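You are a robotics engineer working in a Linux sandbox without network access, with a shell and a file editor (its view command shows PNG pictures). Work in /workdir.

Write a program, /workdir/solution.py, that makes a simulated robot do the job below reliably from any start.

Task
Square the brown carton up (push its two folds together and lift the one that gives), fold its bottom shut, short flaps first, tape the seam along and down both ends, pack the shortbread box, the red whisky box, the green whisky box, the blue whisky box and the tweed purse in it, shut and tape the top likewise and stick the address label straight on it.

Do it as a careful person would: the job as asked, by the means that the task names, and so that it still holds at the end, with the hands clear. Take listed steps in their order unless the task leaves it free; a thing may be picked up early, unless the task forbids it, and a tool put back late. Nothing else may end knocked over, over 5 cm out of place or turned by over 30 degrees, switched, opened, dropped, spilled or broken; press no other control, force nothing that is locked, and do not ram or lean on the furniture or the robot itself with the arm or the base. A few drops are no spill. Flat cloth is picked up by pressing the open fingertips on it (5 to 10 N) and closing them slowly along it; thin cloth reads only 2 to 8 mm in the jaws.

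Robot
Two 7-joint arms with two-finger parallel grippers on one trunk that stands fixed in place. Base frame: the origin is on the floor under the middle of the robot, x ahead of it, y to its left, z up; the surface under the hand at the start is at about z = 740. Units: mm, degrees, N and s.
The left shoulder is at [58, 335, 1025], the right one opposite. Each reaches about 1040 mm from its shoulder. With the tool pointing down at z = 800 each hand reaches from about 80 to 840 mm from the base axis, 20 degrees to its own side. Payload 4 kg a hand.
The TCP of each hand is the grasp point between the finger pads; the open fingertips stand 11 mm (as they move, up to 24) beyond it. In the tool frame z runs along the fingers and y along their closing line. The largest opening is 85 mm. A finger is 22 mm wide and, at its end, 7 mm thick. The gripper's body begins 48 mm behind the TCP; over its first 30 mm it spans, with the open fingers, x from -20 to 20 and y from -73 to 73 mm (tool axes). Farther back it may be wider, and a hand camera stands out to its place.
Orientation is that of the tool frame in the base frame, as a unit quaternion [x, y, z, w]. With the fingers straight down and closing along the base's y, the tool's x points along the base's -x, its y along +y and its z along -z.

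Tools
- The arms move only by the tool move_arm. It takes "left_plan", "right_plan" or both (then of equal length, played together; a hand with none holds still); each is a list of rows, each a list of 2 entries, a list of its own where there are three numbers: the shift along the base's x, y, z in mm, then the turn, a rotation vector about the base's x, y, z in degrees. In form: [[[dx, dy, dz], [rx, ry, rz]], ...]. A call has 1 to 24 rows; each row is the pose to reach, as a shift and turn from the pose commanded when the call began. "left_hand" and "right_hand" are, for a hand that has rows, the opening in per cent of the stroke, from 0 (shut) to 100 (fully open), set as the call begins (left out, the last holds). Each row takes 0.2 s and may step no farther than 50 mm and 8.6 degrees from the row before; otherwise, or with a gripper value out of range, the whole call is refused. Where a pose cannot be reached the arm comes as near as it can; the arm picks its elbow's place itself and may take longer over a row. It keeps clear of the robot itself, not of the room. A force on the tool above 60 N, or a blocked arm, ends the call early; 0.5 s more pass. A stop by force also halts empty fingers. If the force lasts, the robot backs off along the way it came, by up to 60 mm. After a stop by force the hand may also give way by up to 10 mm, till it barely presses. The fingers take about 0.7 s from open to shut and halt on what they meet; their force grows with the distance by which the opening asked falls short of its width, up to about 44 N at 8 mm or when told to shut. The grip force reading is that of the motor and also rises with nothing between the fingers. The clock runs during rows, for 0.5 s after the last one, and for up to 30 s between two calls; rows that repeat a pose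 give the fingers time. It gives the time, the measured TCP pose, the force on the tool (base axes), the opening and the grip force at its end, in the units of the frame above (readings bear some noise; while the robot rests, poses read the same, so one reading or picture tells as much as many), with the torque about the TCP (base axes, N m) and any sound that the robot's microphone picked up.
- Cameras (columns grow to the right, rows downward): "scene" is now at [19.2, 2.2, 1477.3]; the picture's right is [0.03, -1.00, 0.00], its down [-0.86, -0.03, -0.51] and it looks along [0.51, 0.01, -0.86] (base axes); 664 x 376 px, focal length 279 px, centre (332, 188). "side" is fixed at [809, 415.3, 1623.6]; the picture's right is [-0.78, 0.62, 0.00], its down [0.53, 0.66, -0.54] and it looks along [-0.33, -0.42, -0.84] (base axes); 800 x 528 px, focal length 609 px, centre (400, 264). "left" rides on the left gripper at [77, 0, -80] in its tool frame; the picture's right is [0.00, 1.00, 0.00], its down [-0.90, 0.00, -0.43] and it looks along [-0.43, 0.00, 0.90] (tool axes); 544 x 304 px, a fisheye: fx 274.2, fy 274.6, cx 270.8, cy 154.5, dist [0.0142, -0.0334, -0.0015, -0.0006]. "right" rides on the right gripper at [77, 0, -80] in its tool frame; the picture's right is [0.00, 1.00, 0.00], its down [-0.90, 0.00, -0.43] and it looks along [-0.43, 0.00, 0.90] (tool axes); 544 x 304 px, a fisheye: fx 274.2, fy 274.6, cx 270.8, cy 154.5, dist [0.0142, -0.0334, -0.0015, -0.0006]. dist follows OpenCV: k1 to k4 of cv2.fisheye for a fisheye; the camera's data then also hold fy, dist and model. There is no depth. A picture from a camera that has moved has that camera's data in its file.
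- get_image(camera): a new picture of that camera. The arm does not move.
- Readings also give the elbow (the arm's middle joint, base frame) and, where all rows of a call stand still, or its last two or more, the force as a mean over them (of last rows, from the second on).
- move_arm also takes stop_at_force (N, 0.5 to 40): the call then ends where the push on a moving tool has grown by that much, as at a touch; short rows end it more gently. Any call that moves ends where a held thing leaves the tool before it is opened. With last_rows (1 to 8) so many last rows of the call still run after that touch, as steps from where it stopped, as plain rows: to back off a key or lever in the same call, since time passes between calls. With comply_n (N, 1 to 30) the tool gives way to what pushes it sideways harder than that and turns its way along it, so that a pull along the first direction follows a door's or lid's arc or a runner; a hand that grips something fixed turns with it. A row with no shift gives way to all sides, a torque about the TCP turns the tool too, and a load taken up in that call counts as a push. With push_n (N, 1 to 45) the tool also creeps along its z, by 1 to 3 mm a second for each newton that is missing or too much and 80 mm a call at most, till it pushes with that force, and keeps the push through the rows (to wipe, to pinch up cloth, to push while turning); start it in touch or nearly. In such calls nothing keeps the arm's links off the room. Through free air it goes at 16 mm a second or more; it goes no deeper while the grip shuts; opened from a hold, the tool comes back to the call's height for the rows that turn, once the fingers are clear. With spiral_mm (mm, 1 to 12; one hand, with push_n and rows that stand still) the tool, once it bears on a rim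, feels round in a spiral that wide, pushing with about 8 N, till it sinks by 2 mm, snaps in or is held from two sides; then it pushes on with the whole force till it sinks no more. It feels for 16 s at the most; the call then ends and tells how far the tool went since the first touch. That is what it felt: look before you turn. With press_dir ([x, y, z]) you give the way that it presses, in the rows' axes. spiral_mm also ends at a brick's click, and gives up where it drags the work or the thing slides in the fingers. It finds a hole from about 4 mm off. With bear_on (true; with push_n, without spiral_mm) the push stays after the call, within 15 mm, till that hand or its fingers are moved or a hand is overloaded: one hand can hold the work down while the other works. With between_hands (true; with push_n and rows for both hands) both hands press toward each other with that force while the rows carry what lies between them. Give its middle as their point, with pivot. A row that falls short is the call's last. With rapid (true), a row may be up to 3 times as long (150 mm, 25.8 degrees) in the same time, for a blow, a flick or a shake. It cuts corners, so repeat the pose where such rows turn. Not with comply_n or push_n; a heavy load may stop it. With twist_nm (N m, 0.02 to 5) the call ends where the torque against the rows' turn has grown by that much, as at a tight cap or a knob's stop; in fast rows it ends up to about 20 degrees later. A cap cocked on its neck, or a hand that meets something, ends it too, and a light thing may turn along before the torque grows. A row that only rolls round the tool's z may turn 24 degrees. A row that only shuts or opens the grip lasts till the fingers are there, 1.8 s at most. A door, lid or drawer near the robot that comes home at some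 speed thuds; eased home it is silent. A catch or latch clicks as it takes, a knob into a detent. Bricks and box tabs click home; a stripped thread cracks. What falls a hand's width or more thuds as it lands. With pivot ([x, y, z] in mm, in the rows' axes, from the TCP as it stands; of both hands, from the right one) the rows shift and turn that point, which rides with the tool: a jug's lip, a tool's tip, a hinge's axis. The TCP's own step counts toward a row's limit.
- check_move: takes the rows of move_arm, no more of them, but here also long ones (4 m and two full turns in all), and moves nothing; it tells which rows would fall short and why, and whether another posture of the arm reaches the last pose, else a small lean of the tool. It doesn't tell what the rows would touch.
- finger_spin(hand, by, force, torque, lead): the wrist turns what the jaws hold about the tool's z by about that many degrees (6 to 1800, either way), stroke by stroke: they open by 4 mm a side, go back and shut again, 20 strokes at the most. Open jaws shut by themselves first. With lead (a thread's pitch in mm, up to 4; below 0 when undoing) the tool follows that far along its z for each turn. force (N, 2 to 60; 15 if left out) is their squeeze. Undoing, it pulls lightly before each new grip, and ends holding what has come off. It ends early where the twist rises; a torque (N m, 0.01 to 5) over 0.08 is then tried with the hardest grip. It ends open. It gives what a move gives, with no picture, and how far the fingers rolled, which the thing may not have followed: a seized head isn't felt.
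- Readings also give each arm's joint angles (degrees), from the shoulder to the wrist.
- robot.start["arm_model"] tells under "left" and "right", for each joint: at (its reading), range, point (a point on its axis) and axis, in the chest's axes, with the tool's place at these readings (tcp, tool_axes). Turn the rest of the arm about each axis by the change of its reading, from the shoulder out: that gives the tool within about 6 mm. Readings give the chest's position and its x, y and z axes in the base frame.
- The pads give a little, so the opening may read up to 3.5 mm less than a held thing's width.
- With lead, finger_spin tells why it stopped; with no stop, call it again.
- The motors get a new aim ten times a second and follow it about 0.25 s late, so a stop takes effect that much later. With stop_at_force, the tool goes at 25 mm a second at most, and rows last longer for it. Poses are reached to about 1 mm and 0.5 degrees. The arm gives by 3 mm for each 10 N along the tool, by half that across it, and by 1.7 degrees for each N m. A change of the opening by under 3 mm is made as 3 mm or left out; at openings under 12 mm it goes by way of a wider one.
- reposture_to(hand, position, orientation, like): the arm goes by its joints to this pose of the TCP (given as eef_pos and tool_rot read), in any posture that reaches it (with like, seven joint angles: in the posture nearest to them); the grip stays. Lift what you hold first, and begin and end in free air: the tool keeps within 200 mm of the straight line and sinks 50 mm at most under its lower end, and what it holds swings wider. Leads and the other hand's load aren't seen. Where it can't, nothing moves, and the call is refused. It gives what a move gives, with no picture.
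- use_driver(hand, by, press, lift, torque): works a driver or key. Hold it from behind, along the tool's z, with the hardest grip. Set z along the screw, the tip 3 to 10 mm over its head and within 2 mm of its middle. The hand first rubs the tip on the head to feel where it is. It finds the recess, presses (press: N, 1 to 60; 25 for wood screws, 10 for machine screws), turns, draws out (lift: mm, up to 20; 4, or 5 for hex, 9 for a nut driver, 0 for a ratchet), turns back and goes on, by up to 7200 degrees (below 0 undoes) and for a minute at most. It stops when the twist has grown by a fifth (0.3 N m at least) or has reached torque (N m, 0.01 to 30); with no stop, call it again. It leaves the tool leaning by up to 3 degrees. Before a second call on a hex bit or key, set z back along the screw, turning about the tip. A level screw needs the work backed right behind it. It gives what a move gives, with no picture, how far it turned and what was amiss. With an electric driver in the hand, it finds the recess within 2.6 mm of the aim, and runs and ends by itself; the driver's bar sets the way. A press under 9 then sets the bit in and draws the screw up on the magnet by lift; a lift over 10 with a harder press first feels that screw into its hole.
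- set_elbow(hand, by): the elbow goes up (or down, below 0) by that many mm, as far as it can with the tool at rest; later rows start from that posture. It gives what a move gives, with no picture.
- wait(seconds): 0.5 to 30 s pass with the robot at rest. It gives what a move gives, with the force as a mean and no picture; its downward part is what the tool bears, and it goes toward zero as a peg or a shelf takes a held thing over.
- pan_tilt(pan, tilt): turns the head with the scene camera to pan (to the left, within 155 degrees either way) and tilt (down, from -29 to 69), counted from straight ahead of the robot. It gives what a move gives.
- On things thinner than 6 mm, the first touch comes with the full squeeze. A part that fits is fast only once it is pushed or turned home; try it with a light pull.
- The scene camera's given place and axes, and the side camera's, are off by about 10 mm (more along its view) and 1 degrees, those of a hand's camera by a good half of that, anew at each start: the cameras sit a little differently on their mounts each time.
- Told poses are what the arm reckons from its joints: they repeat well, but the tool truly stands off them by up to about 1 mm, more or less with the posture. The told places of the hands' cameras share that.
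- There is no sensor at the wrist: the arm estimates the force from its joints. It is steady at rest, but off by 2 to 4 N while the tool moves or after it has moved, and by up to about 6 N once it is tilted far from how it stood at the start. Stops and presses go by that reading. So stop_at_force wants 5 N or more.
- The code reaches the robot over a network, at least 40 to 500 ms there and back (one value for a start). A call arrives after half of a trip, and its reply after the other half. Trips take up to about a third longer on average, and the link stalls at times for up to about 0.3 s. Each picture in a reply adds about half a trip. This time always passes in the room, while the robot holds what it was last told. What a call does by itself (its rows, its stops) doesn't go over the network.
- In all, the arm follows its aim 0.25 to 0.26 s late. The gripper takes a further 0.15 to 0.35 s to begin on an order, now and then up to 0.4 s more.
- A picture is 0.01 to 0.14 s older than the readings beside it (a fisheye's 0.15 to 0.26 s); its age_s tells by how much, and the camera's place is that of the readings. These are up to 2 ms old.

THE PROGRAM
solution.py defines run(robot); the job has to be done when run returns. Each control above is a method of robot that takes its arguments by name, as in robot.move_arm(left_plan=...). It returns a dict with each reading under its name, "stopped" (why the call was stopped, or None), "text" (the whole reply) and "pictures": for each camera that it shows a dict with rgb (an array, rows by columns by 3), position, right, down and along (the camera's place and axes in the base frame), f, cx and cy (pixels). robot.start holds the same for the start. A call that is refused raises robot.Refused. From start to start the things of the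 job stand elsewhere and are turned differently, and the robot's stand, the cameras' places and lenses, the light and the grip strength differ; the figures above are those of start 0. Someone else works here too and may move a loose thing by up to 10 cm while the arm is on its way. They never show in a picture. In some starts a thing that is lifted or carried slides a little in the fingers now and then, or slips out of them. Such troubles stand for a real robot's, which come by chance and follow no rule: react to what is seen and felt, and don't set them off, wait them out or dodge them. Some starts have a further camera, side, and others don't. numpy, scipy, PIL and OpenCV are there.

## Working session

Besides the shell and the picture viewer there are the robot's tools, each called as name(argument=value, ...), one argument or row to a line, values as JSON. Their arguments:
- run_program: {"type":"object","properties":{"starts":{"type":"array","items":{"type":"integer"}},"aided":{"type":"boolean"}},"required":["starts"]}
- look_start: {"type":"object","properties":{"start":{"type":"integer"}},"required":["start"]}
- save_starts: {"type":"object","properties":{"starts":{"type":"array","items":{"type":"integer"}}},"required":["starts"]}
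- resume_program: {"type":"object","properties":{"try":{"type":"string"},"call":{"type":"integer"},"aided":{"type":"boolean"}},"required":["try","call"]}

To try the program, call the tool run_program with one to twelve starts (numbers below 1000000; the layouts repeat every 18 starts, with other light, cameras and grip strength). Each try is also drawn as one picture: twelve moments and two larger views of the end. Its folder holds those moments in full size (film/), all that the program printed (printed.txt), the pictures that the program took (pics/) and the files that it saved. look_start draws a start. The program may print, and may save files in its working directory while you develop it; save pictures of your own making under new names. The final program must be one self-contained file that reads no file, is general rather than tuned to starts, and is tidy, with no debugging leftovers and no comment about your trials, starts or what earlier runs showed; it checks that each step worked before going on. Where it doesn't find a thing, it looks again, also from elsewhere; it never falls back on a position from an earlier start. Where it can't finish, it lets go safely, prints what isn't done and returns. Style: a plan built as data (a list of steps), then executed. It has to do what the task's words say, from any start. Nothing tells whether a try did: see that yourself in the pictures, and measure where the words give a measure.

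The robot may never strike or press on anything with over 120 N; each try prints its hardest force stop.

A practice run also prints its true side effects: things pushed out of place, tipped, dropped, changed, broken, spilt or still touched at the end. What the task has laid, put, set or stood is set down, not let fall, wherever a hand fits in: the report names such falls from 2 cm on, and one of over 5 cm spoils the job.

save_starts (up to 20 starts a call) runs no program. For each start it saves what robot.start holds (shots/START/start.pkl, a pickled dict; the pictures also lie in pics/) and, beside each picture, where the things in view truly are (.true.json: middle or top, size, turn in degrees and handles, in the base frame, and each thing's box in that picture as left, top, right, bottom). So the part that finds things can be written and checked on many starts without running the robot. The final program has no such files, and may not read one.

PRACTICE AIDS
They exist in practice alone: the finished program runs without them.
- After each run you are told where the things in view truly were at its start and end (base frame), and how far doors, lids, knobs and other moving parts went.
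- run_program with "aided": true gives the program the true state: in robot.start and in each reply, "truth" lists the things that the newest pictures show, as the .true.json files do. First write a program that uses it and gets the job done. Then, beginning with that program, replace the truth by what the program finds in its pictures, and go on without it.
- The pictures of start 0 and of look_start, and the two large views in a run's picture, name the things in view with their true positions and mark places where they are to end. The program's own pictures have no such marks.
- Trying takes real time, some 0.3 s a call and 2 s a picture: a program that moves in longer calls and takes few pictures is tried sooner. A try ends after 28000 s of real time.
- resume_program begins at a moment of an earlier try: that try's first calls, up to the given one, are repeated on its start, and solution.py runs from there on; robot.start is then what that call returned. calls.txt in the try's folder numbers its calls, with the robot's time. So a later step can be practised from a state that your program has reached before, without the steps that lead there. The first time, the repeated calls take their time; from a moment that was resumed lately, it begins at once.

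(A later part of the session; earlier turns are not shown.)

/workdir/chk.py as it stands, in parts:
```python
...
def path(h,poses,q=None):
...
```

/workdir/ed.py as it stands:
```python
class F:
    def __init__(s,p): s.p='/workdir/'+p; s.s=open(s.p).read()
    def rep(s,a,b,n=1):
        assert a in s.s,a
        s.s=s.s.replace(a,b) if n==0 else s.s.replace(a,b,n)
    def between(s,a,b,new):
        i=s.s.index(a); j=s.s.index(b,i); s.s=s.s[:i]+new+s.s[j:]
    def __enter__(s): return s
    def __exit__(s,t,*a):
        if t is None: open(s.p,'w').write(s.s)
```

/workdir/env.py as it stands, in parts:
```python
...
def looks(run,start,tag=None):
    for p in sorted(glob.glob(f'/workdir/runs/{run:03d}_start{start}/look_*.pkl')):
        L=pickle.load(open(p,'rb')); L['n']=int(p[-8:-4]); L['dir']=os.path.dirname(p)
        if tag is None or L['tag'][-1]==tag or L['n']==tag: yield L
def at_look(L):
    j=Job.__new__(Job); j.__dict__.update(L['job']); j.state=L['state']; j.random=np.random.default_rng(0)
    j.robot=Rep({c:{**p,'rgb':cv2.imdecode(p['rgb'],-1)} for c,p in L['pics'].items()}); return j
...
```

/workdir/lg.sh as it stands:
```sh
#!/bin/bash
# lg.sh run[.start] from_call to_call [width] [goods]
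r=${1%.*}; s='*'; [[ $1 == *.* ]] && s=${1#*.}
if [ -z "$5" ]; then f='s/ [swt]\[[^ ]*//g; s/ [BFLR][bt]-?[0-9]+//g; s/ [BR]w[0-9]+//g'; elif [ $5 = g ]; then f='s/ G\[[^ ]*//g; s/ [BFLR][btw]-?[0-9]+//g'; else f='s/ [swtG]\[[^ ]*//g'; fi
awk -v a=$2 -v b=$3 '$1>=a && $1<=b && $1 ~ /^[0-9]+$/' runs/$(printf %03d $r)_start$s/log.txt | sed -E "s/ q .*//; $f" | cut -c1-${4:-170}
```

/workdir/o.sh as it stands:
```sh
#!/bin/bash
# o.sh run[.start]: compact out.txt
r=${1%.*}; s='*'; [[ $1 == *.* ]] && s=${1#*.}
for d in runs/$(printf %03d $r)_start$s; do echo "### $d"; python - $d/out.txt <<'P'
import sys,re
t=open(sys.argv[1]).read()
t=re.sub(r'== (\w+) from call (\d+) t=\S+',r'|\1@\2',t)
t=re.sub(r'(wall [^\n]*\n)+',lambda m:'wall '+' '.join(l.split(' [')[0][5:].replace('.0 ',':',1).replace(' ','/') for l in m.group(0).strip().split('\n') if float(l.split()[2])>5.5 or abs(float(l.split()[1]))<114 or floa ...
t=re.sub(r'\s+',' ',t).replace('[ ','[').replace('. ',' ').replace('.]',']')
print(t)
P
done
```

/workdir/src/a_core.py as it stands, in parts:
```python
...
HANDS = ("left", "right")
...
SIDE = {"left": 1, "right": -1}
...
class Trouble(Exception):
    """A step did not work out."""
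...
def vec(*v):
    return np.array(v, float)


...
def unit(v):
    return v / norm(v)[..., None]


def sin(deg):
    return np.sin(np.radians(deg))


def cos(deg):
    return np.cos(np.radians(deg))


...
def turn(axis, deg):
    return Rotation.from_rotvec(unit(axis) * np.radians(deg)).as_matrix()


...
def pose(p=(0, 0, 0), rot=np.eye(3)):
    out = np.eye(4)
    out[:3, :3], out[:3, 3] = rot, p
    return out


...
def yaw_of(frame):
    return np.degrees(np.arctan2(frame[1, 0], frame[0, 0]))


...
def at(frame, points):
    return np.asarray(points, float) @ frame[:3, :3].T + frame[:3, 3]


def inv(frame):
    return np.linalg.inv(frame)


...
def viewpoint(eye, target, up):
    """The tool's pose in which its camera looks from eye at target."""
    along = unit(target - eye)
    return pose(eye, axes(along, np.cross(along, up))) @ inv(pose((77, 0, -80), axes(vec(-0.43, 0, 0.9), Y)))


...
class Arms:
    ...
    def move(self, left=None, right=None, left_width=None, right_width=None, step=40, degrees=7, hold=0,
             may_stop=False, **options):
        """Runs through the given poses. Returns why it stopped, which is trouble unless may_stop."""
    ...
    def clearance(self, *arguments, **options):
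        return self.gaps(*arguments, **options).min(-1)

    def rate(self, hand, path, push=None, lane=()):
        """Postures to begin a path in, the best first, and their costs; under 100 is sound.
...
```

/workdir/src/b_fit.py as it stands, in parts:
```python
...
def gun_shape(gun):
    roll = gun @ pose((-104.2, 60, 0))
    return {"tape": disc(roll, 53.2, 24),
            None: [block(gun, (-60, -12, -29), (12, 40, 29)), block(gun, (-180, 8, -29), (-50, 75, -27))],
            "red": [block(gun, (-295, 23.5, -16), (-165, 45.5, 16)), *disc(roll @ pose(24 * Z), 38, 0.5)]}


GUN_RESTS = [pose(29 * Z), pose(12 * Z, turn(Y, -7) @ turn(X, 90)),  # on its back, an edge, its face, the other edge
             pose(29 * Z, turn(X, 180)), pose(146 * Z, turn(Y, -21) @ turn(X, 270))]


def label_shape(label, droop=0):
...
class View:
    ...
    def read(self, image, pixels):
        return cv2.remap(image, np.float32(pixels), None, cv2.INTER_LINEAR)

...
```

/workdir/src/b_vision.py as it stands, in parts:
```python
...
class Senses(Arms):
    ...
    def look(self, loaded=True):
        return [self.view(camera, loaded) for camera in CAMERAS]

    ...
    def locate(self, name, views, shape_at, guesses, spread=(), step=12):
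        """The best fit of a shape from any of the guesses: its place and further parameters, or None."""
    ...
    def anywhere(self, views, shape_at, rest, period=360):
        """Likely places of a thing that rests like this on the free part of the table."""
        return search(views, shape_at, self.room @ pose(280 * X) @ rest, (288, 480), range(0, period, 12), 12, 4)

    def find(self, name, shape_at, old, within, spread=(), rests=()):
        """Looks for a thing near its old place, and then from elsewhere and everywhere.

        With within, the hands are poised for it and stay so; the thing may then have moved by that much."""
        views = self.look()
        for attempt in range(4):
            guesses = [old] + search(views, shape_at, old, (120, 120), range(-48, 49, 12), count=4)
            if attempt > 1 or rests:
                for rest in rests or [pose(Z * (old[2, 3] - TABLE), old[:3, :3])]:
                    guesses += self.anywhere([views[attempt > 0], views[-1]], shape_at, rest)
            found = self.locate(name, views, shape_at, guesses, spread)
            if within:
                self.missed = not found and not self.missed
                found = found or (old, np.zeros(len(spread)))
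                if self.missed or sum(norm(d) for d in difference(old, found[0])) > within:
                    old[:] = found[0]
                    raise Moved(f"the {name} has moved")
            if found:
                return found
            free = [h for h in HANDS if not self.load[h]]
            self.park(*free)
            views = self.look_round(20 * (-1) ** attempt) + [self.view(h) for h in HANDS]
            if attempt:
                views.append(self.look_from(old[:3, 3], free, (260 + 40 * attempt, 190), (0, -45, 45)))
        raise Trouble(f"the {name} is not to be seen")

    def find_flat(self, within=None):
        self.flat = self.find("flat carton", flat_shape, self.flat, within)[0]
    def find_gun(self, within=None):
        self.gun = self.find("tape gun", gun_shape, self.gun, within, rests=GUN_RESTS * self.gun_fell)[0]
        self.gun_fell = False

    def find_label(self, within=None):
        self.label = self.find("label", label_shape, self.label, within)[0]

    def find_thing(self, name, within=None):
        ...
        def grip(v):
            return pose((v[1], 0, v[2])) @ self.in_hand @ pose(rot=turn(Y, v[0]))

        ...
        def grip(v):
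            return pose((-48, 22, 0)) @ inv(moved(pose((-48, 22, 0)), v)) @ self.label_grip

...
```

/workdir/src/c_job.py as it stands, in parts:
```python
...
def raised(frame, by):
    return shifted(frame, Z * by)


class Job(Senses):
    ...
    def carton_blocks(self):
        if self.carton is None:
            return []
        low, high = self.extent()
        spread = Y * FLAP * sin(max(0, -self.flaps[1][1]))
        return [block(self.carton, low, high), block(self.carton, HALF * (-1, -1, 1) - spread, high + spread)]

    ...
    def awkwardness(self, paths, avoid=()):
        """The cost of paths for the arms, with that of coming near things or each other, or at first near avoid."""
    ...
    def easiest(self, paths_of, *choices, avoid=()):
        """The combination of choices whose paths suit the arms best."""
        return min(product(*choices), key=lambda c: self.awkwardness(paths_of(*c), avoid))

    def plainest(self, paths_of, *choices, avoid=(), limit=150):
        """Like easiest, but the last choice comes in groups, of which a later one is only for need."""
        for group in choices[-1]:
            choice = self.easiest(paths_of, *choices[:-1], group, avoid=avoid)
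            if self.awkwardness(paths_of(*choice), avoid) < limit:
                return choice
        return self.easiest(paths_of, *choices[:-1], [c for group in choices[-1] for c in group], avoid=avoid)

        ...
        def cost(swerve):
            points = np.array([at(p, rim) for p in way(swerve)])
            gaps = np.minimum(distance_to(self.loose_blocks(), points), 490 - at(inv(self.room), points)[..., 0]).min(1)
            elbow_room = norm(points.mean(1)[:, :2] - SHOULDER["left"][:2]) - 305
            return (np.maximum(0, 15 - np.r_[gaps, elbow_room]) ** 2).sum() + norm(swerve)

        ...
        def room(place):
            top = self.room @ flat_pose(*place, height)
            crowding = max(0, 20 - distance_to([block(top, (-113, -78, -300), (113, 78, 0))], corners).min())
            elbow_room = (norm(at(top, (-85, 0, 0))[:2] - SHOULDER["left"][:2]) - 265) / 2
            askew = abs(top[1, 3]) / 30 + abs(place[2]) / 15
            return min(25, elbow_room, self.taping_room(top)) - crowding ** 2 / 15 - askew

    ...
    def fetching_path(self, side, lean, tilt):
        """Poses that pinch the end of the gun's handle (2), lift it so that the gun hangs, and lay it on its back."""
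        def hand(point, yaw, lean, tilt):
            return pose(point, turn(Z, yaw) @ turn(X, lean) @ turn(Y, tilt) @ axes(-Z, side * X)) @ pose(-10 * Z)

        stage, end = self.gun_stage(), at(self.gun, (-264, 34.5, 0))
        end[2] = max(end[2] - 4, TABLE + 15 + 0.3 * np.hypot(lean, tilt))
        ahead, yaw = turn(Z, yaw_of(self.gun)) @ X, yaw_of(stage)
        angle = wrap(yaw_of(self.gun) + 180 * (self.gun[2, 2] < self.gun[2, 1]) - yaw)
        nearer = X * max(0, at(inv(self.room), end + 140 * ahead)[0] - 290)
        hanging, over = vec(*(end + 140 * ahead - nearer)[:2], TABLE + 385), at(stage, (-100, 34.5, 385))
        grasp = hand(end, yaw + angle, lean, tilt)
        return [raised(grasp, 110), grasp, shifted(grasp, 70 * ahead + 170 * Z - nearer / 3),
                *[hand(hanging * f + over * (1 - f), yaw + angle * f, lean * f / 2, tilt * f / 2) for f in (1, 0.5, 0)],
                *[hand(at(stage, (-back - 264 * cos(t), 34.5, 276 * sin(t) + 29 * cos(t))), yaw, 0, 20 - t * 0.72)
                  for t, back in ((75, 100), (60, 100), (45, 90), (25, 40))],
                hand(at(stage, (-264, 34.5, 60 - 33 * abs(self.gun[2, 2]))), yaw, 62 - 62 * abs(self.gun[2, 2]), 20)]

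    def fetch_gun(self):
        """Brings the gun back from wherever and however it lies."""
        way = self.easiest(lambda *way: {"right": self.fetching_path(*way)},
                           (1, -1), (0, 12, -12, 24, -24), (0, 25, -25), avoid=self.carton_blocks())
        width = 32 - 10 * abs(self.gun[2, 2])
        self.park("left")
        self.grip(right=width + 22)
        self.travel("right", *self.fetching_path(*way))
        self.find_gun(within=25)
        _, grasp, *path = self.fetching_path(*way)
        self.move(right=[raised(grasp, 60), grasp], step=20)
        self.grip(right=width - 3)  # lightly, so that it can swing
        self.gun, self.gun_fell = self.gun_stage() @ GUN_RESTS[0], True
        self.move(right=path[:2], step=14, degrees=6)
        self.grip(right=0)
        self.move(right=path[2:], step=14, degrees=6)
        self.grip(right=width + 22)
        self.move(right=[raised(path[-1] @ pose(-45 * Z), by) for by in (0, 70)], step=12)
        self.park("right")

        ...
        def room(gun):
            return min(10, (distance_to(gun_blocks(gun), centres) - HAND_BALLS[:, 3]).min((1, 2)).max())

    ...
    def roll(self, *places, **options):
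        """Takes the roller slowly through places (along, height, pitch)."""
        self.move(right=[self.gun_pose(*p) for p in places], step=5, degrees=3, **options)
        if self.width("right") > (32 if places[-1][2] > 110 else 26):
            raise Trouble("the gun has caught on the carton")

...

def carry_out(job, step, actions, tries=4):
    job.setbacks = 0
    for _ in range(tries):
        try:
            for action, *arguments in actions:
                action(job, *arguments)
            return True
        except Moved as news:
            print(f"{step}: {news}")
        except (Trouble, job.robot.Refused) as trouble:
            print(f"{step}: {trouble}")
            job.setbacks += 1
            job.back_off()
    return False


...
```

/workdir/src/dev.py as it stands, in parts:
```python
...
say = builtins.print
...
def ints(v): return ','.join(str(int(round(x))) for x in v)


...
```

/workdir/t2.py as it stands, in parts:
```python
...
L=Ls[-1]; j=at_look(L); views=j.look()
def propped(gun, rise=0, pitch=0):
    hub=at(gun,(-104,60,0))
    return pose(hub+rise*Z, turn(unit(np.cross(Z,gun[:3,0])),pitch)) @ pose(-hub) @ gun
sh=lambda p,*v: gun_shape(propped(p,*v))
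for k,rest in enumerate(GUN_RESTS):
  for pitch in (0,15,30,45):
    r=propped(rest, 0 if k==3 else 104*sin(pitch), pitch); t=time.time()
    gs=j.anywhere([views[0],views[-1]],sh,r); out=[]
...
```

```bash
cd /workdir && sed -n '553,580p' runs/072_start68/calls.txt | cut -c1-150; grep -n "class Moved\|class Trouble" -A2 src/*.py; sed -n '/^class Arms/,$p' src/a_core.py
```

```text
553 1134.4 s move_arm
554 1137.4 s move_arm
555 1138.5 s move_arm
556 1138.8 s get_image
557 1139.3 s get_image
558 1139.9 s get_image
559 1140.6 s get_image
560 1141.1 s get_image
561 1141.7 s get_image
562 1160.1 s reposture_to
563 1166.5 s reposture_to
564 1171.8 s reposture_to
565 1178.0 s reposture_to
566 1179.6 s pan_tilt
567 1180.0 s get_image
568 1181.7 s pan_tilt
569 1182.0 s get_image
570 1182.5 s get_image
571 1183.0 s get_image
572 1200.3 s pan_tilt
573 1200.6 s get_image
574 1202.3 s pan_tilt
575 1202.6 s get_image
576 1203.1 s get_image
577 1203.6 s get_image
578 1204.8 s move_arm
579 1205.9 s move_arm
580 1206.2 s get_image
src/a_core.py:26:class Trouble(Exception):
src/a_core.py-27-    """A step did not work out."""
src/a_core.py-28-
--
src/a_core.py:30:class Moved(Trouble):
src/a_core.py-31-    """A thing is no longer where the hands were about to take it."""
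src/a_core.py-32-
class Arms:
    """Moves the arms to absolute poses, in postures that keep clear of the obstacles."""

    def __init__(self, robot):
        self.robot, self.state = robot, robot.start
        self.aim = {h: self.tool(h) for h in HANDS}
        self.load = {h: [] for h in HANDS}  # balls that cover what a hand holds
        self.setbacks = 0  # how often the present step has gone wrong
        self.random = np.random.default_rng(0)

    def tool(self, hand):
        return pose(self.state[hand + "_eef_pos"], Rotation.from_quat(self.state[hand + "_tool_rot"]).as_matrix())

    def joints(self, hand):
        return vec(*self.state[hand + "_joint angles"])

    def force(self, hand):
        return vec(*self.state[hand + "_ft_force"])

    def width(self, hand):
        return self.state[hand + "_grip_width"]

    def wait(self, seconds):
        self.state = self.robot.wait(seconds=seconds)

    def grip(self, **widths):
        self.move(**{h: self.aim[h] for h in widths}, **{h + "_width": w for h, w in widths.items()}, hold=3)

    def move(self, left=None, right=None, left_width=None, right_width=None, step=40, degrees=7, hold=0,
             may_stop=False, **options):
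        """Runs through the given poses. Returns why it stopped, which is trouble unless may_stop."""
        goals = {h: g if isinstance(g, list) else [g] for h, g in zip(HANDS, (left, right)) if g is not None}
        rows = subdivide([[self.aim[h], *g] for h, g in goals.items()], step, degrees)
        rows = {h: r + r[-1:] * hold for h, r in zip(goals, rows)}
        grips = {h + "_hand": float(np.clip(w / 0.85, 0, 100))
                 for h, w in zip(HANDS, (left_width, right_width)) if w is not None}
        stopped = None
        while not stopped and all(rows.values()):
            plans = {h + "_plan": [[v.tolist() for v in difference(self.aim[h], row)] for row in r[:24]]
                     for h, r in rows.items()}
            self.state = self.robot.move_arm(**plans, **grips, **options)
            stopped, done, grips = self.state["stopped"], 24, {}
            self.report()
            for h, r in rows.items():
                self.aim[h] = r[:24][-1]
                off = norm(self.aim[h][:3, 3] - self.tool(h)[:3, 3])
                if off > 15 and not stopped and "push_n" not in options:
                    stopped = f"the {h} hand fell short"
                if stopped or "push_n" in options or (off > 2 and norm(self.force(h)) < 5):
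                    self.aim[h] = self.tool(h)
            if stopped and "left the tool" in stopped and not any(self.load[h] for h in rows):
                stopped, done = None, max(1, int(re.search(r"row (\d+)", self.state["text"]).group(1)) - 1)
                done = min(done, len(next(iter(rows.values()))))
                rest = subdivide([[self.aim[h], *r[done:]] for h, r in rows.items()], 49, 8.4)
                rows, done = dict(zip(rows, rest)), 0
            rows = {h: r[done:] for h, r in rows.items()}
        if stopped and not may_stop:
            raise Trouble(stopped)
        return stopped

    def report(self):
        pass

    def gaps(self, hand, q, links_only=False, other_arm=True):
        """For the arm in these postures, the gap between each of its balls and anything else."""
        centres, radii = arm_balls(hand, q, self.load[hand])
        other = HANDS[hand == "left"]
        blocks = OWN_BODY + [block(pose(SHOULDER[other]), (-45, -45, -290), (45, 45, 45))] + self.obstacles()
        if links_only:
            centres, radii = centres[..., :10, :], radii[:10]
        else:
            blocks += OUT_OF_BOUNDS
        gaps = distance_to(blocks, centres)
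        own_base = [block(pose(SHOULDER[hand]), (-45, -45, -290), (45, 45, 45))]
        gaps[..., 6:] = np.minimum(gaps[..., 6:], distance_to(own_base, centres[..., 6:, :]))
        if other_arm:
            theirs, their_radii = arm_balls(other, self.joints(other), self.load[other])
            squares = (centres ** 2).sum(-1)[..., None] - 2 * centres @ theirs.T + (theirs ** 2).sum(-1)
            gaps = np.minimum(gaps, (np.sqrt(np.abs(squares)) - their_radii).min(-1))
        return gaps - radii

    def clearance(self, *arguments, **options):
        return self.gaps(*arguments, **options).min(-1)

    def rate(self, hand, path, push=None, lane=()):
        """Postures to begin a path in, the best first, and their costs; under 100 is sound.

        At the path's end the arm is to be strong along push, and to leave the blocks of lane free."""
        q = postures(hand, path[0])
        if not len(q):
            return q, np.array([1e4])
        track, miss = follow(hand, q, subdivide([path], 45, 9)[0])
        _, rot, elbow, _, joint_axes = forward(hand, track)
        outward = SIDE[hand] * elbow[..., 1]
        cost = 0.25 * np.maximum(0, 24 - joint_margin(track).min(0)) ** 2 + 10 * np.maximum(0, miss - 1)
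        cost += 0.08 * np.maximum(0, 35 - self.clearance(hand, track, True, False).min(0)) ** 2
        cost += 0.1 * np.maximum(0, 330 - outward).max(0) + 0.02 * np.maximum(0, outward - 450).max(0)
        cost += 0.05 * np.maximum(0, 1150 - elbow[..., 2]).max(0) + 0.1 * np.maximum(0, -elbow[..., 0]).max(0)
        cost += 0.5 * np.maximum(0, np.abs(np.diff(track, axis=0)).max((0, 2), initial=0) - 12)
        if lane:
            centres, radii = arm_balls(hand, track[-1])
            cost += 0.05 * np.maximum(0, 50 - (distance_to(lane, centres) - radii)[:, :10].min(1)) ** 2
        if push is not None:
            lever = np.abs(np.cross(joint_axes[-1, :, 4:6], (HAND + 24) * rot[-1, :, None, :, 2]) @ push).max(-1)
            cost += 3 * np.maximum(0, 50 - 9000 / lever)
        order = np.argsort(cost + (0.6 if self.load[hand] else 0.15) * np.abs(q - self.joints(hand)).max(1))
        return q[order], cost[order]

    def route(self, hand, goal):
        """Postures that lead to the goal by straight joint moves which keep clear, or None."""
        ends = np.array([self.joints(hand), goal])
        end_gaps = self.gaps(hand, ends)
        end_gaps = np.minimum(end_gaps, np.maximum(6, end_gaps.min(1, keepdims=True)))

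        def free(a, b):
            q = np.linspace(a, b, int(np.abs(a - b).max() / 6) + 4)[1:-1]
            away = np.abs(q[..., None, :] - ends).max(-1, keepdims=True)
            return (self.gaps(hand, q) >= np.minimum(22, (end_gaps - 4 + 0.6 * away).min(-2))).all((0, -1))

        if free(ends[0], ends[1]):
            return [goal]
        ready = vec(-10, 10, -10 * SIDE[hand], 105, 0, 62, 0)
        trees = [[[q]] for q in ends]
        for spread in (8, 12, 20, 20, 30, 30, 40, 40, 50, 50) * 2:
            seeds = [np.array([branch[-1] for branch in tree]) for tree in trees]
            a, b = (s[self.random.integers(len(s), size=150)] for s in seeds)
            via = a + (b - a) * self.random.uniform(-0.2, 1.2, (150, 1)).clip(0, 1)
            via += (ready - via) * self.random.random((150, 1)) ** 2 * (1, 1, 1, 1, 1, 1, 0)
            via = np.clip(via + self.random.normal(0, spread, via.shape), LOW + 10, HIGH - 10)
            via = via[self.clearance(hand, via) > 25]
            if not len(via):
                continue
            nearest = [norm(via[:, None] - s).argmin(1) for s in seeds]
            linked = [free(s[n], via) for s, n in zip(seeds, nearest)]
            ways = [trees[0][nearest[0][i]] + [via[i]] + trees[1][nearest[1][i]][::-1]
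                    for i in np.flatnonzero(linked[0] & linked[1])]
            if ways:
                way = min(ways, key=lambda w: norm(np.diff(w, axis=0)).sum())
                for i in range(len(way) - 2, 0, -1):
                    if free(way[i - 1], way[i + 1]):
                        del way[i]
                return way[1:]
            for tree, near, ok in zip(trees, nearest, linked):
                tree += [tree[near[i]] + [via[i]] for i in np.flatnonzero(ok)]
        return None

    def reposture(self, hand, q, goal=None, splits=2):
        """A straight joint move, cut into pieces along which the tool stays near a straight line."""
        start = self.joints(hand)
        tcp = forward(hand, np.linspace(start, q, 15))[0]
        bow = norm(tcp - np.linspace(tcp[0], tcp[-1], 15)).max()
        if bow < 150 and tcp[:, 2].min() > min(tcp[0, 2], tcp[-1, 2]) - 30:
            end = tool_at(hand, q) if goal is None else goal
            try:
                self.state = self.robot.reposture_to(hand=hand, position=end[:3, 3].tolist(), like=q.tolist(),
                                                     orientation=Rotation.from_matrix(end[:3, :3]).as_quat().tolist())
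            except self.robot.Refused:
                splits -= 1
            else:
                self.report()
                self.aim[hand] = self.tool(hand)
                if self.state["stopped"]:
                    raise Trouble(self.state["stopped"])
                return goal is not None or norm(forward(hand, self.joints(hand))[2] - forward(hand, q)[2]) < 50
        return splits >= 0 and self.reposture(hand, start + 0.45 * (q - start), None, splits) \
            and self.reposture(hand, q, goal, splits)

    def travel(self, hand, *path, then=(), **needs):
        """Goes to the first pose of a path, in a posture from which the rest of it can be followed."""
        q, cost = self.rate(hand, list(path), **needs)
        if len(then) and len(q):
            cost = cost + 0.8 * np.abs(q - then).max(1)
            q, cost = q[np.argsort(cost)], np.sort(cost)
        for goal in list(q[cost < min(cost[0] + 40, 500)][:3]) * 2 if len(q) else ():
            legs = self.route(hand, goal)
            if legs and all(self.reposture(hand, via) for via in legs[:-1]) and self.reposture(hand, goal, path[0]):
                return
        raise Trouble(f"the {hand} arm finds no way")

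    def reach(self, hand, *path):
        """Like travel, but straight if the arm can follow the whole path from its present posture."""
        track, miss = follow(hand, self.joints(hand), subdivide([[self.aim[hand], *path]], 45, 9)[0])
        if miss < 3 and joint_margin(track).min() > 0 and not self.setbacks:
            self.move(**{hand: path[0]}, step=30)
        else:
            self.travel(hand, *path)

    def travel_both(self, paths):
        q = self.rate("left", paths["left"])[0][:1]
        if (self.clearance("left", q) < np.minimum(10, self.clearance("left", q, other_arm=False))).any():
            self.park("right")
        for h in HANDS:
            self.travel(h, *paths[h])

    def park(self, *hands):
        for h in hands:
            rest = pose((330, SIDE[h] * 400, 1080), axes(-Z, -X))
            if norm(self.tool(h)[:3, 3] - rest[:3, 3]) > 20:
                self.travel(h, rest)
```

```bash
cd /workdir && sed -n 1,135p src/c_job.py
```

```text
# ---------------------------------------------------------------- the job

def touching(point, rot, towards, width=0):
    """The tool's pose with the fingertip edge that leads in a direction at this point."""
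    lead = 11 * np.clip(30 * rot[:, 0] @ towards, -1, 1)
    return tip_pose(point - rot[:, 0] * lead, rot, width)


def raised(frame, by):
    return shifted(frame, Z * by)


class Job(Senses):

    def fixed_blocks(self):
        leaflets = block(self.room @ pose((492, 0, 0), turn(Y, 20)), (0, -1200, 0), (300, 215, 288))
        return [block(self.room, low, high) for low, high in FURNITURE] + [leaflets]

    def label_blocks(self):
        return [block(self.label, (-57, -38, -5), (57, 38, 0)), block(self.label, (-35, -50, -75), (85, 50, -62)),
                block(self.label, (-28, -23, -75), (57, 23, 0))]

    def loose_blocks(self):
        blocks = [block(place, -vec(*GOODS[name]) / 2, vec(*GOODS[name]) / 2) for name, place in self.things.items()]
        if self.label is not None:
            blocks += self.label_blocks()
        if self.gun is not None and self.in_hand is None:
            blocks += gun_blocks(self.gun)
        return blocks

    def carton_blocks(self):
        if self.carton is None:
            return []
        low, high = self.extent()
        spread = Y * FLAP * sin(max(0, -self.flaps[1][1]))
        return [block(self.carton, low, high), block(self.carton, HALF * (-1, -1, 1) - spread, high + spread)]

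    def obstacles(self):
        return self.fixed_blocks() + self.loose_blocks() + self.carton_blocks()

    def gaps(self, hand, q, links_only=False, other_arm=True):
        """Also keeps a held gun from lying level, as it may then droop in the fingers."""
        gaps = super().gaps(hand, q, links_only, other_arm)
        if hand == "right" and self.in_hand is not None and not links_only:
            level = np.abs(forward(hand, q)[1][..., 2:, :] @ self.in_hand[2, :3])
            gaps = np.concatenate([gaps, 115 - 150 * level], -1)
        return gaps

    def extent(self):
        heights = [CARD + FLAP * cos(np.clip(min(angles), 0, 90)) - CARD * (min(angles) <= 0) for angles in self.flaps]
        return -HALF - Z * heights[0], HALF + Z * heights[1]

    def awkwardness(self, paths, avoid=()):
        """The cost of paths for the arms, with that of coming near things or each other, or at first near avoid."""
        balls = np.vstack([HAND_BALLS[2:], (0, 0, -HAND, 60)])
        centres = [np.array([at(p, balls[:, :3]) for p in path]) for path in paths.values()]
        gap = min((distance_to(self.fixed_blocks() + self.loose_blocks(), c) - balls[:, 3]).min() for c in centres)
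        gap = min(gap, (distance_to(avoid, centres[0][:2]) - balls[:, 3]).min())
        if len(centres) == 2:
            apart = norm(centres[0][:, :, None] - centres[1][:, None]) - balls[:, 3] - balls[:, 3:]
            gap = min(gap, apart.min() - 10)
        turns = [norm(difference(*leg)[1]) for path in paths.values() for leg in zip(path, path[1:])]
        cost = 0.5 * max(0, 10 - gap) ** 2 + 3 * max(0, max(turns, default=0) - 110)
        return cost + sum(self.rate(h, path)[1][0] for h, path in paths.items())

    def easiest(self, paths_of, *choices, avoid=()):
        """The combination of choices whose paths suit the arms best."""
        return min(product(*choices), key=lambda c: self.awkwardness(paths_of(*c), avoid))

    def plainest(self, paths_of, *choices, avoid=(), limit=150):
        """Like easiest, but the last choice comes in groups, of which a later one is only for need."""
        for group in choices[-1]:
            choice = self.easiest(paths_of, *choices[:-1], group, avoid=avoid)
            if self.awkwardness(paths_of(*choice), avoid) < limit:
                return choice
        return self.easiest(paths_of, *choices[:-1], [c for group in choices[-1] for c in group], avoid=avoid)

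    def both(self, path_of, **options):
        return self.move(**{h: path_of(h) for h in HANDS}, **options)

    def squeeze(self, left, right, force):
        self.move(left, right, step=50, degrees=8.5, push_n=force, between_hands=True)

    # ------------------------------------------------------------ squaring up

    def flat_merit(self, flat):
        """How well a place suits the flat carton: it and the fingers at its folds need room, the arms easy reach."""
        blocks = self.loose_blocks()
        rim = at(flat, list(product(np.linspace(-110, 260, 13), np.linspace(-125, 125, 9), [10])))
        corners = (-139, 26, 10), (288, 26, 10), (298, 49, 50)
        fingers = at(flat, [(s, t * k, z) for s, t, z in corners for k in (-1, 0, 1)])
        room = min(12, distance_to(blocks, fingers).min(), distance_to(blocks, rim).min() + 15,
                   at(inv(self.room), fingers)[:, 0].min() - 40)
        return room - max(0, abs(flat[0, 3] - 485) - 35) / 12 - max(0, abs(wrap(yaw_of(flat) + 90)) - 8) / 2

    def slide_way(self, start, goal):
        """Poses for the middle of the flat carton that swerve round the loose things."""
        rim = [(s, t, 0) for s in np.linspace(-185, 185, 13) for t in np.linspace(-125, 125, 9)]

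        def way(swerve):
            return [shifted(between(start, goal, f), swerve * min(1, 4 * f, 4 - 4 * f)) for f in np.linspace(0, 1, 25)]

        def cost(swerve):
            points = np.array([at(p, rim) for p in way(swerve)])
            gaps = np.minimum(distance_to(self.loose_blocks(), points), 490 - at(inv(self.room), points)[..., 0]).min(1)
            elbow_room = norm(points.mean(1)[:, :2] - SHOULDER["left"][:2]) - 305
            return (np.maximum(0, 15 - np.r_[gaps, elbow_room]) ** 2).sum() + norm(swerve)

        return way(min(vec(*product(range(-100, 101, 20), range(-100, 101, 20), [0])), key=cost))

    def lay_flat(self):
        """Slides the flat carton under two fingertips till its folds lie left and right, and free."""
        self.find_flat()
        places = product(range(140, 261, 15), range(0, 101, 10), range(-102, -77, 6))
        goal = max((self.room @ flat_pose(*place, 0) for place in places), key=self.flat_merit)
        centre = pose((SHORT / 2, 0, 10))
        for attempt in range(7):
            if self.flat_merit(self.flat) > self.flat_merit(goal) - 4 - attempt / 2:
                return
            start, angle = self.flat @ centre, wrap(yaw_of(goal) - yaw_of(self.flat))
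            pieces = int(abs(angle) // 50 + 1)
            frames = [p @ inv(start) for p in self.slide_way(start, goal @ centre)[:24 // pieces + 1]]
            rot = turn(Z, -angle / pieces / 2) @ axes(-Z, -X)
            rows = {h: [f @ tip_pose(start[:3, 3] + rot[:, 1] * SIDE[h] * 100, rot) for f in frames] for h in HANDS}
            self.grip(left=0, right=0)
            self.travel_both({h: [raised(rows[h][0], 100), *rows[h][::4]] for h in HANDS})
            self.find_flat(within=20)
            self.both(lambda h: raised(rows[h][0], 4), step=20)
            self.both(lambda h: [rows[h][0]] * 5 + rows[h], step=12, push_n=8, press_dir=[0, 0, -1])
            self.both(lambda h: raised(self.aim[h], 150), step=25)
            self.flat = frames[-1] @ self.flat
            self.find_flat()
        raise Trouble("the flat carton does not slide")
```

```bash
cd /workdir && cat > t3.py <<'E'
exec(open('env.py').read()); import sys,time
L=list(looks(72,68,582))[0]; j=at_look(L); target=j.gun[:3,3]; say(ints(target), ints(at(inv(j.room),target)))
def paths(hand, height, yaw, slant=0.4):
    ahead = turn(Z, yaw * SIDE[hand]) @ X
    return {hand: [viewpoint(target + (Z - slant * ahead) * height, target, -ahead)]}
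for c in product(HANDS,(300,190),(0,-45,45)):
    (h,p),=paths(*c).items(); q,cost=j.rate(h,p)
    say(c, round(j.awkwardness(paths(*c))), round(cost[0]), len(q) and round(float(j.clearance(h,q[0]))))
E
python t3.py
```

```text
759,-181,769 396,-315,29
('left', 300, 0) 12188 10000 0
('left', 300, -45) 12934 10000 0
('left', 300, 45) 12600 10000 0
('left', 190, 0) 11404 10000 0
('left', 190, -45) 11404 10000 0
('left', 190, 45) 11404 10000 0
('right', 300, 0) 12188 10000 0
('right', 300, -45) 12600 10000 0
('right', 300, 45) 12934 10000 0
('right', 190, 0) 11404 10000 0
('right', 190, -45) 11404 10000 0
('right', 190, 45) 11404 10000 0
```

```bash
cd /workdir && sed -n '/^def viewpoint/,/^def /p' src/*.py; sed -n '/^def postures/,/^def /p' src/a_core.py; grep -n "FURNITURE = " -A12 src/*.py; grep -n "viewpoint(" src/*.py
```

```text
def viewpoint(eye, target, up):
    """The tool's pose in which its camera looks from eye at target."""
    along = unit(target - eye)
    return pose(eye, axes(along, np.cross(along, up))) @ inv(pose((77, 0, -80), axes(vec(-0.43, 0, 0.9), Y)))


# ---------------------------------------------------------------- arm model

LOW = vec(-175, -126, -175, 12, -175, -117, -175)
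HIGH = vec(175, 126, 175, 145, 175, 117, 175)
SENSE = {"left": vec(-1, 1, 1, 1, 1, 1, 1), "right": vec(1, 1, -1, 1, -1, 1, -1)}
SHOULDER = {"left": vec(60, 330, 1025), "right": vec(60, -330, 1025)}
UPPER_ARM, FOREARM, HAND = 420.8, 314.4, 309.5
FLANGE = np.diag([-1.0, -1.0, 1.0])
HAND_BALLS = np.array([  # x, y, z and radius in the tool frame
    (0, 30, 0, 22), (0, -30, 0, 22), (0, 48, -55, 26), (0, -48, -55, 26), (0, 0, -85, 42),
    (78, 0, -97, 26), (-36, 0, -103, 26), (55, 22, -155, 34), (55, -22, -155, 34),
    (0, 0, -135, 42), (0, 0, -190, 46), (0, 0, -250, 48)], float)


def joint_turn(angle, about_y):
def postures(hand, goal, step=6):
    """All postures within the joint ranges that give this pose, one per step of the elbow."""
    span = goal[:3, 3] - HAND * goal[:3, 2] - SHOULDER[hand]
    d = norm(span)
    bend = (d * d - UPPER_ARM ** 2 - FOREARM ** 2) / (2 * UPPER_ARM * FOREARM)
    if abs(bend) > 1:
        return np.zeros((0, 7))
    swing = np.radians(np.arange(-180, 180, step))[:, None]
    ring = axes(span, Z + 1e-6 * X)
    along = (UPPER_ARM ** 2 + d * d - FOREARM ** 2) / (2 * d)
    out = np.sqrt(UPPER_ARM ** 2 - along ** 2) * (np.cos(swing) * ring[:, 0] + np.sin(swing) * ring[:, 1])
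    upper = (along * ring[:, 2] + out) / UPPER_ARM
    fore = (span - upper * UPPER_ARM) / FOREARM
    q4 = np.full(len(upper), np.arccos(bend))
    q2, q1 = np.arccos(np.clip(upper[:, 2], -1, 1)), np.arctan2(upper[:, 1], upper[:, 0])
    rot = joint_turn(q1, 0) @ joint_turn(q2, 1)
    local = np.einsum("nji,nj->ni", rot, fore)
    q3 = np.arctan2(local[:, 1], local[:, 0])
    rest = (rot @ joint_turn(q3, 0) @ joint_turn(q4, 1)).transpose(0, 2, 1) @ goal[:3, :3] @ FLANGE
    found = []
    for s in (1, -1):
        q5 = np.arctan2(s * rest[:, 1, 2], s * rest[:, 0, 2])
        q6 = s * np.arccos(np.clip(rest[:, 2, 2], -1, 1))
        q7 = np.arctan2(s * rest[:, 2, 1], -s * rest[:, 2, 0])
        found.append(np.degrees(np.stack([q1, q2, q3, q4, q5, q6, q7], -1)) * SENSE[hand])
    q = np.concatenate(found)
    return q[joint_margin(q) >= 0]


def follow(hand, q, rows):
src/a_core.py:14:FURNITURE = [  # corners, counted from the table's front edge: depth, to the left, height
src/a_core.py-15-    ((0, -1200, -100), (900, 1200, 0)), ((690, -1200, 0), (900, 1200, 1200)),  # table and wall
src/a_core.py-16-    ((372, -400, 460), (900, -95, 580)), ((535, -180, 350), (900, 140, 410)),  # wall lamps
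src/a_core.py-17-    ((425, 440, 0), (900, 1200, 275)), ((260, 393, 0), (365, 1200, 80)),  # other people's work
src/a_core.py-18-    ((255, 620, 0), (900, 1200, 220)), ((40, -1200, 0), (340, -400, 50)),
src/a_core.py-19-    ((175, -1200, 0), (340, -408, 148)), ((80, -1200, 0), (900, -660, 340))]
src/a_core.py-20-LONG, SHORT, FLAP, CARD = 220.0, 150.0, 75.0, 3.0  # the carton, inside its walls
src/a_core.py-21-HALF = np.array([LONG / 2 + CARD, SHORT / 2 + CARD, 50.5])
src/a_core.py-22-GOODS = {"shortbread box": (110, 55, 36), "red whisky box": (110, 36, 36), "green whisky box": (110, 36, 36),
src/a_core.py-23-         "blue whisky box": (110, 36, 36), "tweed purse": (90, 56, 24)}
src/a_core.py-24-
src/a_core.py-25-
src/a_core.py-26-class Trouble(Exception):
src/a_core.py:130:def viewpoint(eye, target, up):
src/b_truth.py:53:                self.travel(h, viewpoint(middle + (Z - 0.4 * ahead) * height, middle, -ahead))
src/b_vision.py:46:            return {hand: [viewpoint(target + (Z - slant * ahead) * height, target, -ahead)]}
```

```bash
cd /workdir && python - <<'E'
from ed import F
with F('src/b_fit.py') as f:
    f.rep('''GUN_RESTS = [pose(29 * Z)''','''def propped(gun, rise=0, pitch=0):
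    """A gun that leans on something: its roll is higher, and its handle is raised round the roll."""
    hub = at(gun, (-104, 60, 0))
    return pose(hub + rise * Z, turn(unit(np.cross(Z, gun[:3, 0])), pitch)) @ pose(-hub) @ gun


GUN_RESTS = [pose(29 * Z)''')
    f.rep('''turn(Y, -21) @ turn(X, 270))]
''','''turn(Y, -21) @ turn(X, 270))]
GUN_LEANS = [propped(rest, rise, 20) for rest, rise in zip(GUN_RESTS, (36, 32, 36, 0))]
''')
with F('src/b_vision.py') as f:
    f.rep('''        self.gun = self.find("tape gun", gun_shape, self.gun, within, rests=GUN_RESTS * self.gun_fell)[0]
''','''        try:
            self.gun = self.find("tape gun", gun_shape, self.gun, within, rests=GUN_RESTS * self.gun_fell)[0]
        except Unseen:
            gun, lean = self.find("tape gun", lambda *v: gun_shape(propped(*v)), self.gun, None, (8, 8), GUN_LEANS)
            self.gun = propped(gun, *lean)
''')
    f.rep('raise Trouble(f"the {name} is not to be seen")\n\n    def find_flat','raise Unseen(f"the {name} is not to be seen")\n\n    def find_flat')
    f.rep("(260 + 40 * attempt, 190), (0, -45, 45)))","(260 + 40 * attempt, 190), (0, -45, 45), (0.4, 1)))")
with F('src/a_core.py') as f:
    f.rep('''class Moved(Trouble):''','''class Unseen(Trouble):
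    """A thing is not to be found."""


class Moved(Trouble):''')
with F('src/c_job.py') as f:
    f.rep('''                *[hand(hanging * f + over * (1 - f), yaw + angle * f, lean * f / 2, tilt * f / 2) for f in (1, 0.5, 0)],
''','''                *[hand(hanging * f + over * (1 - f), yaw + angle * f, lean * f / 2, tilt * f / 2 + 18 * (1 - f))
                  for f in (1, 0.5, 0)],
''')
    f.rep('''        self.move(right=path[:2], step=14, degrees=6)
        self.grip(right=0)
        self.move(right=path[2:], step=14, degrees=6)
''','''        self.move(right=path[:4], step=14, degrees=6)
        self.grip(right=0)
        self.move(right=path[4:], step=14, degrees=6)
''')
    f.rep("def carry_out(job, step, actions, tries=4):","def carry_out(job, step, actions, tries=7):")
E
python mk.py > /dev/null; cat > t3.py <<'E'
exec(open('env.py').read()); import sys,time
# reachability of the fetch path in the drop tests
for s in (55,57,62,63,66,67,68,69,70,71):
    Ls=[L for L in looks(72,s) if 'fetch_gun' in L['tag']]
    if s==68:
        j=at_look(list(looks(72,68,582))[0]); v=j.look(); sh=lambda *v: gun_shape(propped(*v))
        r=j.locate('tape gun',v,sh,[g for r in GUN_LEANS for g in j.anywhere([v[0],v[-1]],sh,r)],(8,8)); j.gun=propped(r[0],*r[1])
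    elif not Ls: say(s,'none'); continue
    else: j=at_look(Ls[0])
    P=lambda *way: {"right": j.fetching_path(*way)}
    way=j.easiest(P,(1, -1), (0, 12, -12, 24, -24), (0, 25, -25), avoid=j.carton_blocks())
    say(s, ints(j.room[:2,3]), ints((inv(j.room)@j.gun)[:3,3]), round(yaw_of(j.gun)), way, round(j.awkwardness(P(*way), j.carton_blocks())), round(j.rate('right',j.fetching_path(*way))[1][0]))
E
python t3.py | grep -v "^tape gun\|^\["
```

```text
55 none
57 none
62 none
63 none
66 none
67 none
68 330,87 256,-121,120 -161 (-1, 12, 25) 10084 10000
69 none
70 none
71 none
```

```bash
cd /workdir && python - <<'E'
from ed import F
with F('src/c_job.py') as f:
    f.rep('''        way = self.easiest(lambda *way: {"right": self.fetching_path(*way)},
                           (1, -1), (0, 12, -12, 24, -24), (0, 25, -25), avoid=self.carton_blocks())
''','''        way = self.plainest(lambda *way: {"right": self.fetching_path(*way)}, (1, -1), (0, 12, -12, 24, -24),
                            [(0, 25, -25), (42, -42, 55, -55)], avoid=self.carton_blocks())
''')
E
python mk.py >/dev/null; python - <<'E'
import re
s=open('/workdir/t3.py').read()
s=s.replace("Ls=[L for L in looks(72,s) if 'fetch_gun' in L['tag']]","n=[int(l.split()[1]) for l in open(f'/workdir/runs/072_start{s}/out.txt') if l.startswith('fetch')]; Ls=list(looks(72,s,n[0])) if n else []")
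s=s.replace("j.easiest(P,(1, -1), (0, 12, -12, 24, -24), (0, 25, -25),","j.plainest(P,(1, -1), (0, 12, -12, 24, -24), [(0, 25, -25), (42, -42, 55, -55)],")
s=s.replace("Ls=list(looks(72,s,n[0])) if n else []","Ls=[L for L in looks(72,s) if L['n']>n[0]] if n else []")
open('/workdir/t3.py','w').write(s)
E
python t3.py | grep -v "^tape gun\|^\["
```

```text
55 none
57 none
62 none
63 none
66 none
67 258,13 327,-57,146 141 (-1, -24, 25) 579 423
68 330,87 256,-121,120 -161 (-1, 24, 42) 839 755
69 none
70 none
71 none
```

```bash
cd /workdir && for s in 55 57 62 67 69 70 71; do echo "== $s"; ./o.sh 72.$s | sed -E 's/grip [0-9. ]+//g; s/flaps \[[0-9 ]+\] //g' | sed -E 's/.*\|tape2/|tape2/; s/held.*//' | tail -1 | cut -c1-700; done; grep -n "fetch" runs/072_start6[36]/out.txt | cut -c1-100
```

```text
== 55
|tape2@534 DROP 552 0.29 !! 554 ['tape_ready:9'] tape2: test drop [562 tape gun 78% by -187,41,0 err 27,-99,0] fetch 562 170,-326 0,-1 -161 [570 tape gun 78% by -1,1,-1 err 32,-102,0] 
== 57
|tape2@542 DROP 559 0.82 !! 561 ['tape_ready:9'] tape2: test drop [569 tape gun 80% by -3,59,0 err 0,0,0] fetch 569 350,-287 0,-1 -129 [578 tape gun 73% by 13,-6,-1 err 81,-70,0] !! 584 ['take_gun:1462', 'fetch:14'] tape2: the right hand fell short [617 tape gun 49% by -128,-97,0 err -58,-79,0] !! 617 ['take_gun:1458', 'find_gun:849'] tape2: stopped (right hand): the 
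== 62
|tape2@540 DROP 558 0.25 !! 560 ['tape_ready:9'] tape2: test drop [568 tape gun 84% by -257,53,0 err -12,-100,0] fetch 568 141,-295 0,-1 175 [576 tape gun 70% by 5,0,0 err -7,-100,0] 
== 67
|tape2@562 DROP 581 0.72 !! 583 ['tape_ready:9'] tape2: test drop [600 tape gun 72% by -45,271,89 err 0,0,0] fetch 600 332,-51 -1,0 140 [607 tape gun 55% by -3,0,0 err -15,-57,-16] !! 607 ['take_gun:1462', 'fetch:14'] tape2: the tape gun has moved fetch 621 327,-57 -1,0 141 [629 tape gun 51% by 1,7,-2 err -15,-57,-16] [644 tape gun 89% by 2,14,5 err 0,0,0] 
== 69
|tape2@535 DROP 552 0.44 !! 554 ['tape_ready:9'] tape2: test drop [562 tape gun 79% by -234,73,0 err 24,-100,0] fetch 562 180,-296 0,-1 -165 [571 tape gun 72% by -3,2,-1 err 23,-101,0] 
== 70
|tape2@543 DROP 561 0.62 !! 563 ['tape_ready:9'] tape2: test drop [571 tape gun 88% by -219,101,0 err 6,-100,0] fetch 571 145,-211 0,-1 -178 [580 tape gun 78% by 1,-3,1 err 8,-103,0] 
== 71
|tape2@542 DROP 562 0.61 !! 564 ['tape_ready:9'] tape2: test drop [572 tape gun 73% by -260,270,28 err 1,-4,1] fetch 572 114,-38 0,1 -148 [581 tape gun 80% by 2,-2,1 err 3,-6,2] 
runs/072_start63/out.txt:67:[557 tape gun 80% by -199,113,0 err 0,-102,0] fetch 557 152,-243 0,-1 17
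runs/072_start63/out.txt:68:[565 tape gun 76% by 0,-3,1 err 0,-105,0] !! 572 ['take_gun:1462', 'fetc
runs/072_start63/out.txt:70:[589 tape gun 68% by -226,181,61 err 54,-32,-16] fetch 589 61,-167 -1,0 
runs/072_start66/out.txt:67:[560 tape gun 75% by -184,64,0 err 26,-105,0] fetch 560 151,-277 0,-1 -1
```

```bash
cd /workdir && ./o.sh 72.57 | sed -E 's/grip [0-9. ]+//g; s/flaps \[[0-9 ]+\] //g' | sed -E 's/.*!! 617/!! 617/; s/held -.*//' | tail -1 | cut -c1-700; ./lg.sh 72.57 579 590 200 | cut -c1-160 | sed -E 's/l33[01],[0-9]+,1080 F[-0-9,]+ w85 //'; cat > t3.py <<'E'
exec(open('env.py').read()); import sys,time,re
for s in (55,57,62,63,66,67,68,69,70,71):
    n=re.findall(r'fetch (\d+)',open(f'/workdir/runs/072_start{s}/out.txt').read())
    if s==68:
        j=at_look(list(looks(72,68,582))[0]); v=j.look(); sh=lambda *v: gun_shape(propped(*v))
        r=j.locate('tape gun',v,sh,j.anywhere([v[0],v[-1]],sh,GUN_LEANS[3]),(8,8)); j.gun=propped(r[0],*r[1])
    else: j=at_look([L for L in looks(72,s) if L['n']>int(n[0])][0])
    P=lambda *way: {"right": j.fetching_path(*way)}
    way=j.plainest(P,(1, -1), (0, 12, -12, 24, -24), [(0, 25, -25), (42, -42, 55, -55)], avoid=j.carton_blocks()); p=j.fetching_path(*way)
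    say('\n>',s, ints(j.room[:2,3]), ints((inv(j.room)@j.gun)[:3,3]), round(yaw_of(j.gun)), way, round(j.awkwardness(P(*way), j.carton_blocks())), [round(j.rate('right',x)[1][0]) for x in (p,p[:2],p[:4],p[3:6],p[5:])])
E
python t3.py | grep "^>"
```

```text
!! 617 ['take_gun:1458', 'find_gun:849'] tape2: stopped (right hand): the held thing left the tool; the commanded pose is now the measured one [625 tape gun 71% by 105,1,-74 err 13,-12,-3] fetch 625 266,-382 0,-1 118 [631 tape gun 57% by -4,4,0 err -135,-52,0] [646 tape gun 70% by 5,66,0 err 14,97,0] fetch 646 297,-269 0,-1 -8 [652 tape gun 67% by 0,-2,0 err 15,96,0] 
579 r836,-190,774 F-1,-1,0 w44 C[538,65,792]y-3t90 G[752,-274,767]y-131t175 
580 r836,-188,779 F-2,-1,6 w28 C[538,65,792]y-3t90 G[749,-268,773]y-132t168 
581 r692,-272,1045 F0,0,-4 w22 C[538,65,792]y-3t90 G[691,-312,904]y-87t107 
582 r637,-297,1135 F0,0,-4 w22 C[538,65,792]y-3t90 G[622,-334,993]y-100t109 
583 r637,-297,1135 F0,0,-5 w22 C[538,65,792]y-3t90 G[622,-332,993]y-100t109 
584 r443,-393,1035 F1,3,25 w22 C[538,65,792]y-3t90 G[470,-386,891]y-37t84 
585 r443,-393,1035 F1,3,25 w22 C[538,65,792]y-3t90 G[470,-386,891]y-37t84 
586 r443,-393,1035 F1,3,25 w22 C[538,65,792]y-3t90 G[470,-386,891]y-37t84 
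> 55 253,22 170,-326,29 -161 (1, 0, -25) 108 [108, 2, 2, 69, 107]
> 57 373,-82 350,-287,29 -129 (1, -24, -25) 257 [257, 1, 1, 246, 10000]
> 62 328,61 141,-295,29 175 (1, 12, -25) 144 [144, 0, 0, 138, 142]
> 63 370,81 152,-243,29 179 (1, -12, -25) 336 [336, 1, 13, 311, 10000]
> 66 245,-63 151,-277,29 -165 (1, 12, -25) 115 [115, 2, 2, 106, 115]
> 67 258,13 332,-51,146 140 (-1, -24, 25) 561 [446, 26, 26, 123, 504]
> 68 330,87 256,-121,120 -161 (-1, 24, 42) 839 [755, 25, 26, 617, 10000]
> 69 298,-2 180,-296,29 -165 (1, 0, -25) 112 [112, 2, 2, 99, 109]
> 70 288,90 145,-211,29 -178 (1, -12, -25) 224 [224, 5, 15, 211, 10000]
> 71 255,56 114,-38,29 -148 (-1, -24, 25) 151 [150, 7, 7, 141, 136]
```

```bash
cd /workdir && python - <<'E'
from ed import F
with F('src/c_job.py') as f:
    f.rep('''                *[hand(hanging * f + over * (1 - f), yaw + angle * f, lean * f / 2, tilt * f / 2 + 18 * (1 - f))
                  for f in (1, 0.5, 0)],
                *[hand(at(stage, (-back - 264 * cos(t), 34.5, 276 * sin(t) + 29 * cos(t))), yaw, 0, 20 - t * 0.72)
                  for t, back in ((75, 100), (60, 100), (45, 90), (25, 40))],
''','''                *[hand(hanging * f + over * (1 - f), yaw + angle * f, lean * f / 2, (tilt / 2 + 25) * f - 25)
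                  for f in (1, 0.5, 0)],
                *[hand(at(stage, (-285 * cos(t), 34.5, 276 * sin(t) + 29 * cos(t))), yaw, 0, -forward)
                  for t, forward in ((80, 40), (68, 36), (55, 18), (40, 0), (20, -15))],
''')
    f.rep("at(stage, (-100, 34.5, 385))","at(stage, (-60, 34.5, 385))")
    f.rep('''        self.move(right=path[:4], step=14, degrees=6)
        self.grip(right=0)
        self.move(right=path[4:], step=14, degrees=6)
        self.grip(right=width + 22)
        self.move(right=[raised(path[-1] @ pose(-45 * Z), by) for by in (0, 70)], step=12)
''','''        self.move(right=path[:4] + [raised(path[4], 40)], step=14, degrees=6)
        self.move(right=raised(path[4], -40), step=5, stop_at_force=7, may_stop=True)  # till its head is on the table
        higher = (self.aim["right"] - path[4])[2, 3] * vec(0.95, 0.85, 0.65, 0.35, 0)
        self.move(right=list(map(raised, path[5:], higher)), step=14, degrees=6, may_stop=True)
        self.grip(right=width + 22)
        self.move(right=[raised(self.aim["right"] @ pose(-45 * Z), by) for by in (0, 70)], step=12)
''')
    f.rep("yaw, 0, -forward)\n                  for t, forward in","yaw, 0, -outward)\n                  for t, outward in")
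E
python mk.py >/dev/null; python t3.py | grep "^>"
```

```text
> 55 253,22 170,-326,29 -161 (1, -24, -25) 50 [50, 0, 0, 1, 50]
> 57 373,-82 350,-287,29 -129 (1, -24, -25) 3 [3, 1, 1, 0, 2]
> 62 328,61 141,-295,29 175 (1, 0, -25) 6 [6, 0, 0, 0, 6]
> 63 370,81 152,-243,29 179 (1, -12, -25) 16 [16, 1, 13, 8, 3]
> 66 245,-63 151,-277,29 -165 (1, -24, -25) 24 [24, 0, 0, 1, 25]
> 67 258,13 332,-51,146 140 (-1, -24, 25) 271 [156, 26, 26, 18, 131]
> 68 330,87 256,-121,120 -161 (-1, 24, 42) 344 [260, 25, 26, 56, 133]
> 69 298,-2 180,-296,29 -165 (1, -24, -25) 27 [27, 0, 0, 2, 28]
> 70 288,90 145,-211,29 -178 (1, -12, -25) 24 [24, 5, 15, 9, 2]
> 71 255,56 114,-38,29 -148 (-1, -12, 25) 101 [79, 6, 7, 61, 13]
```

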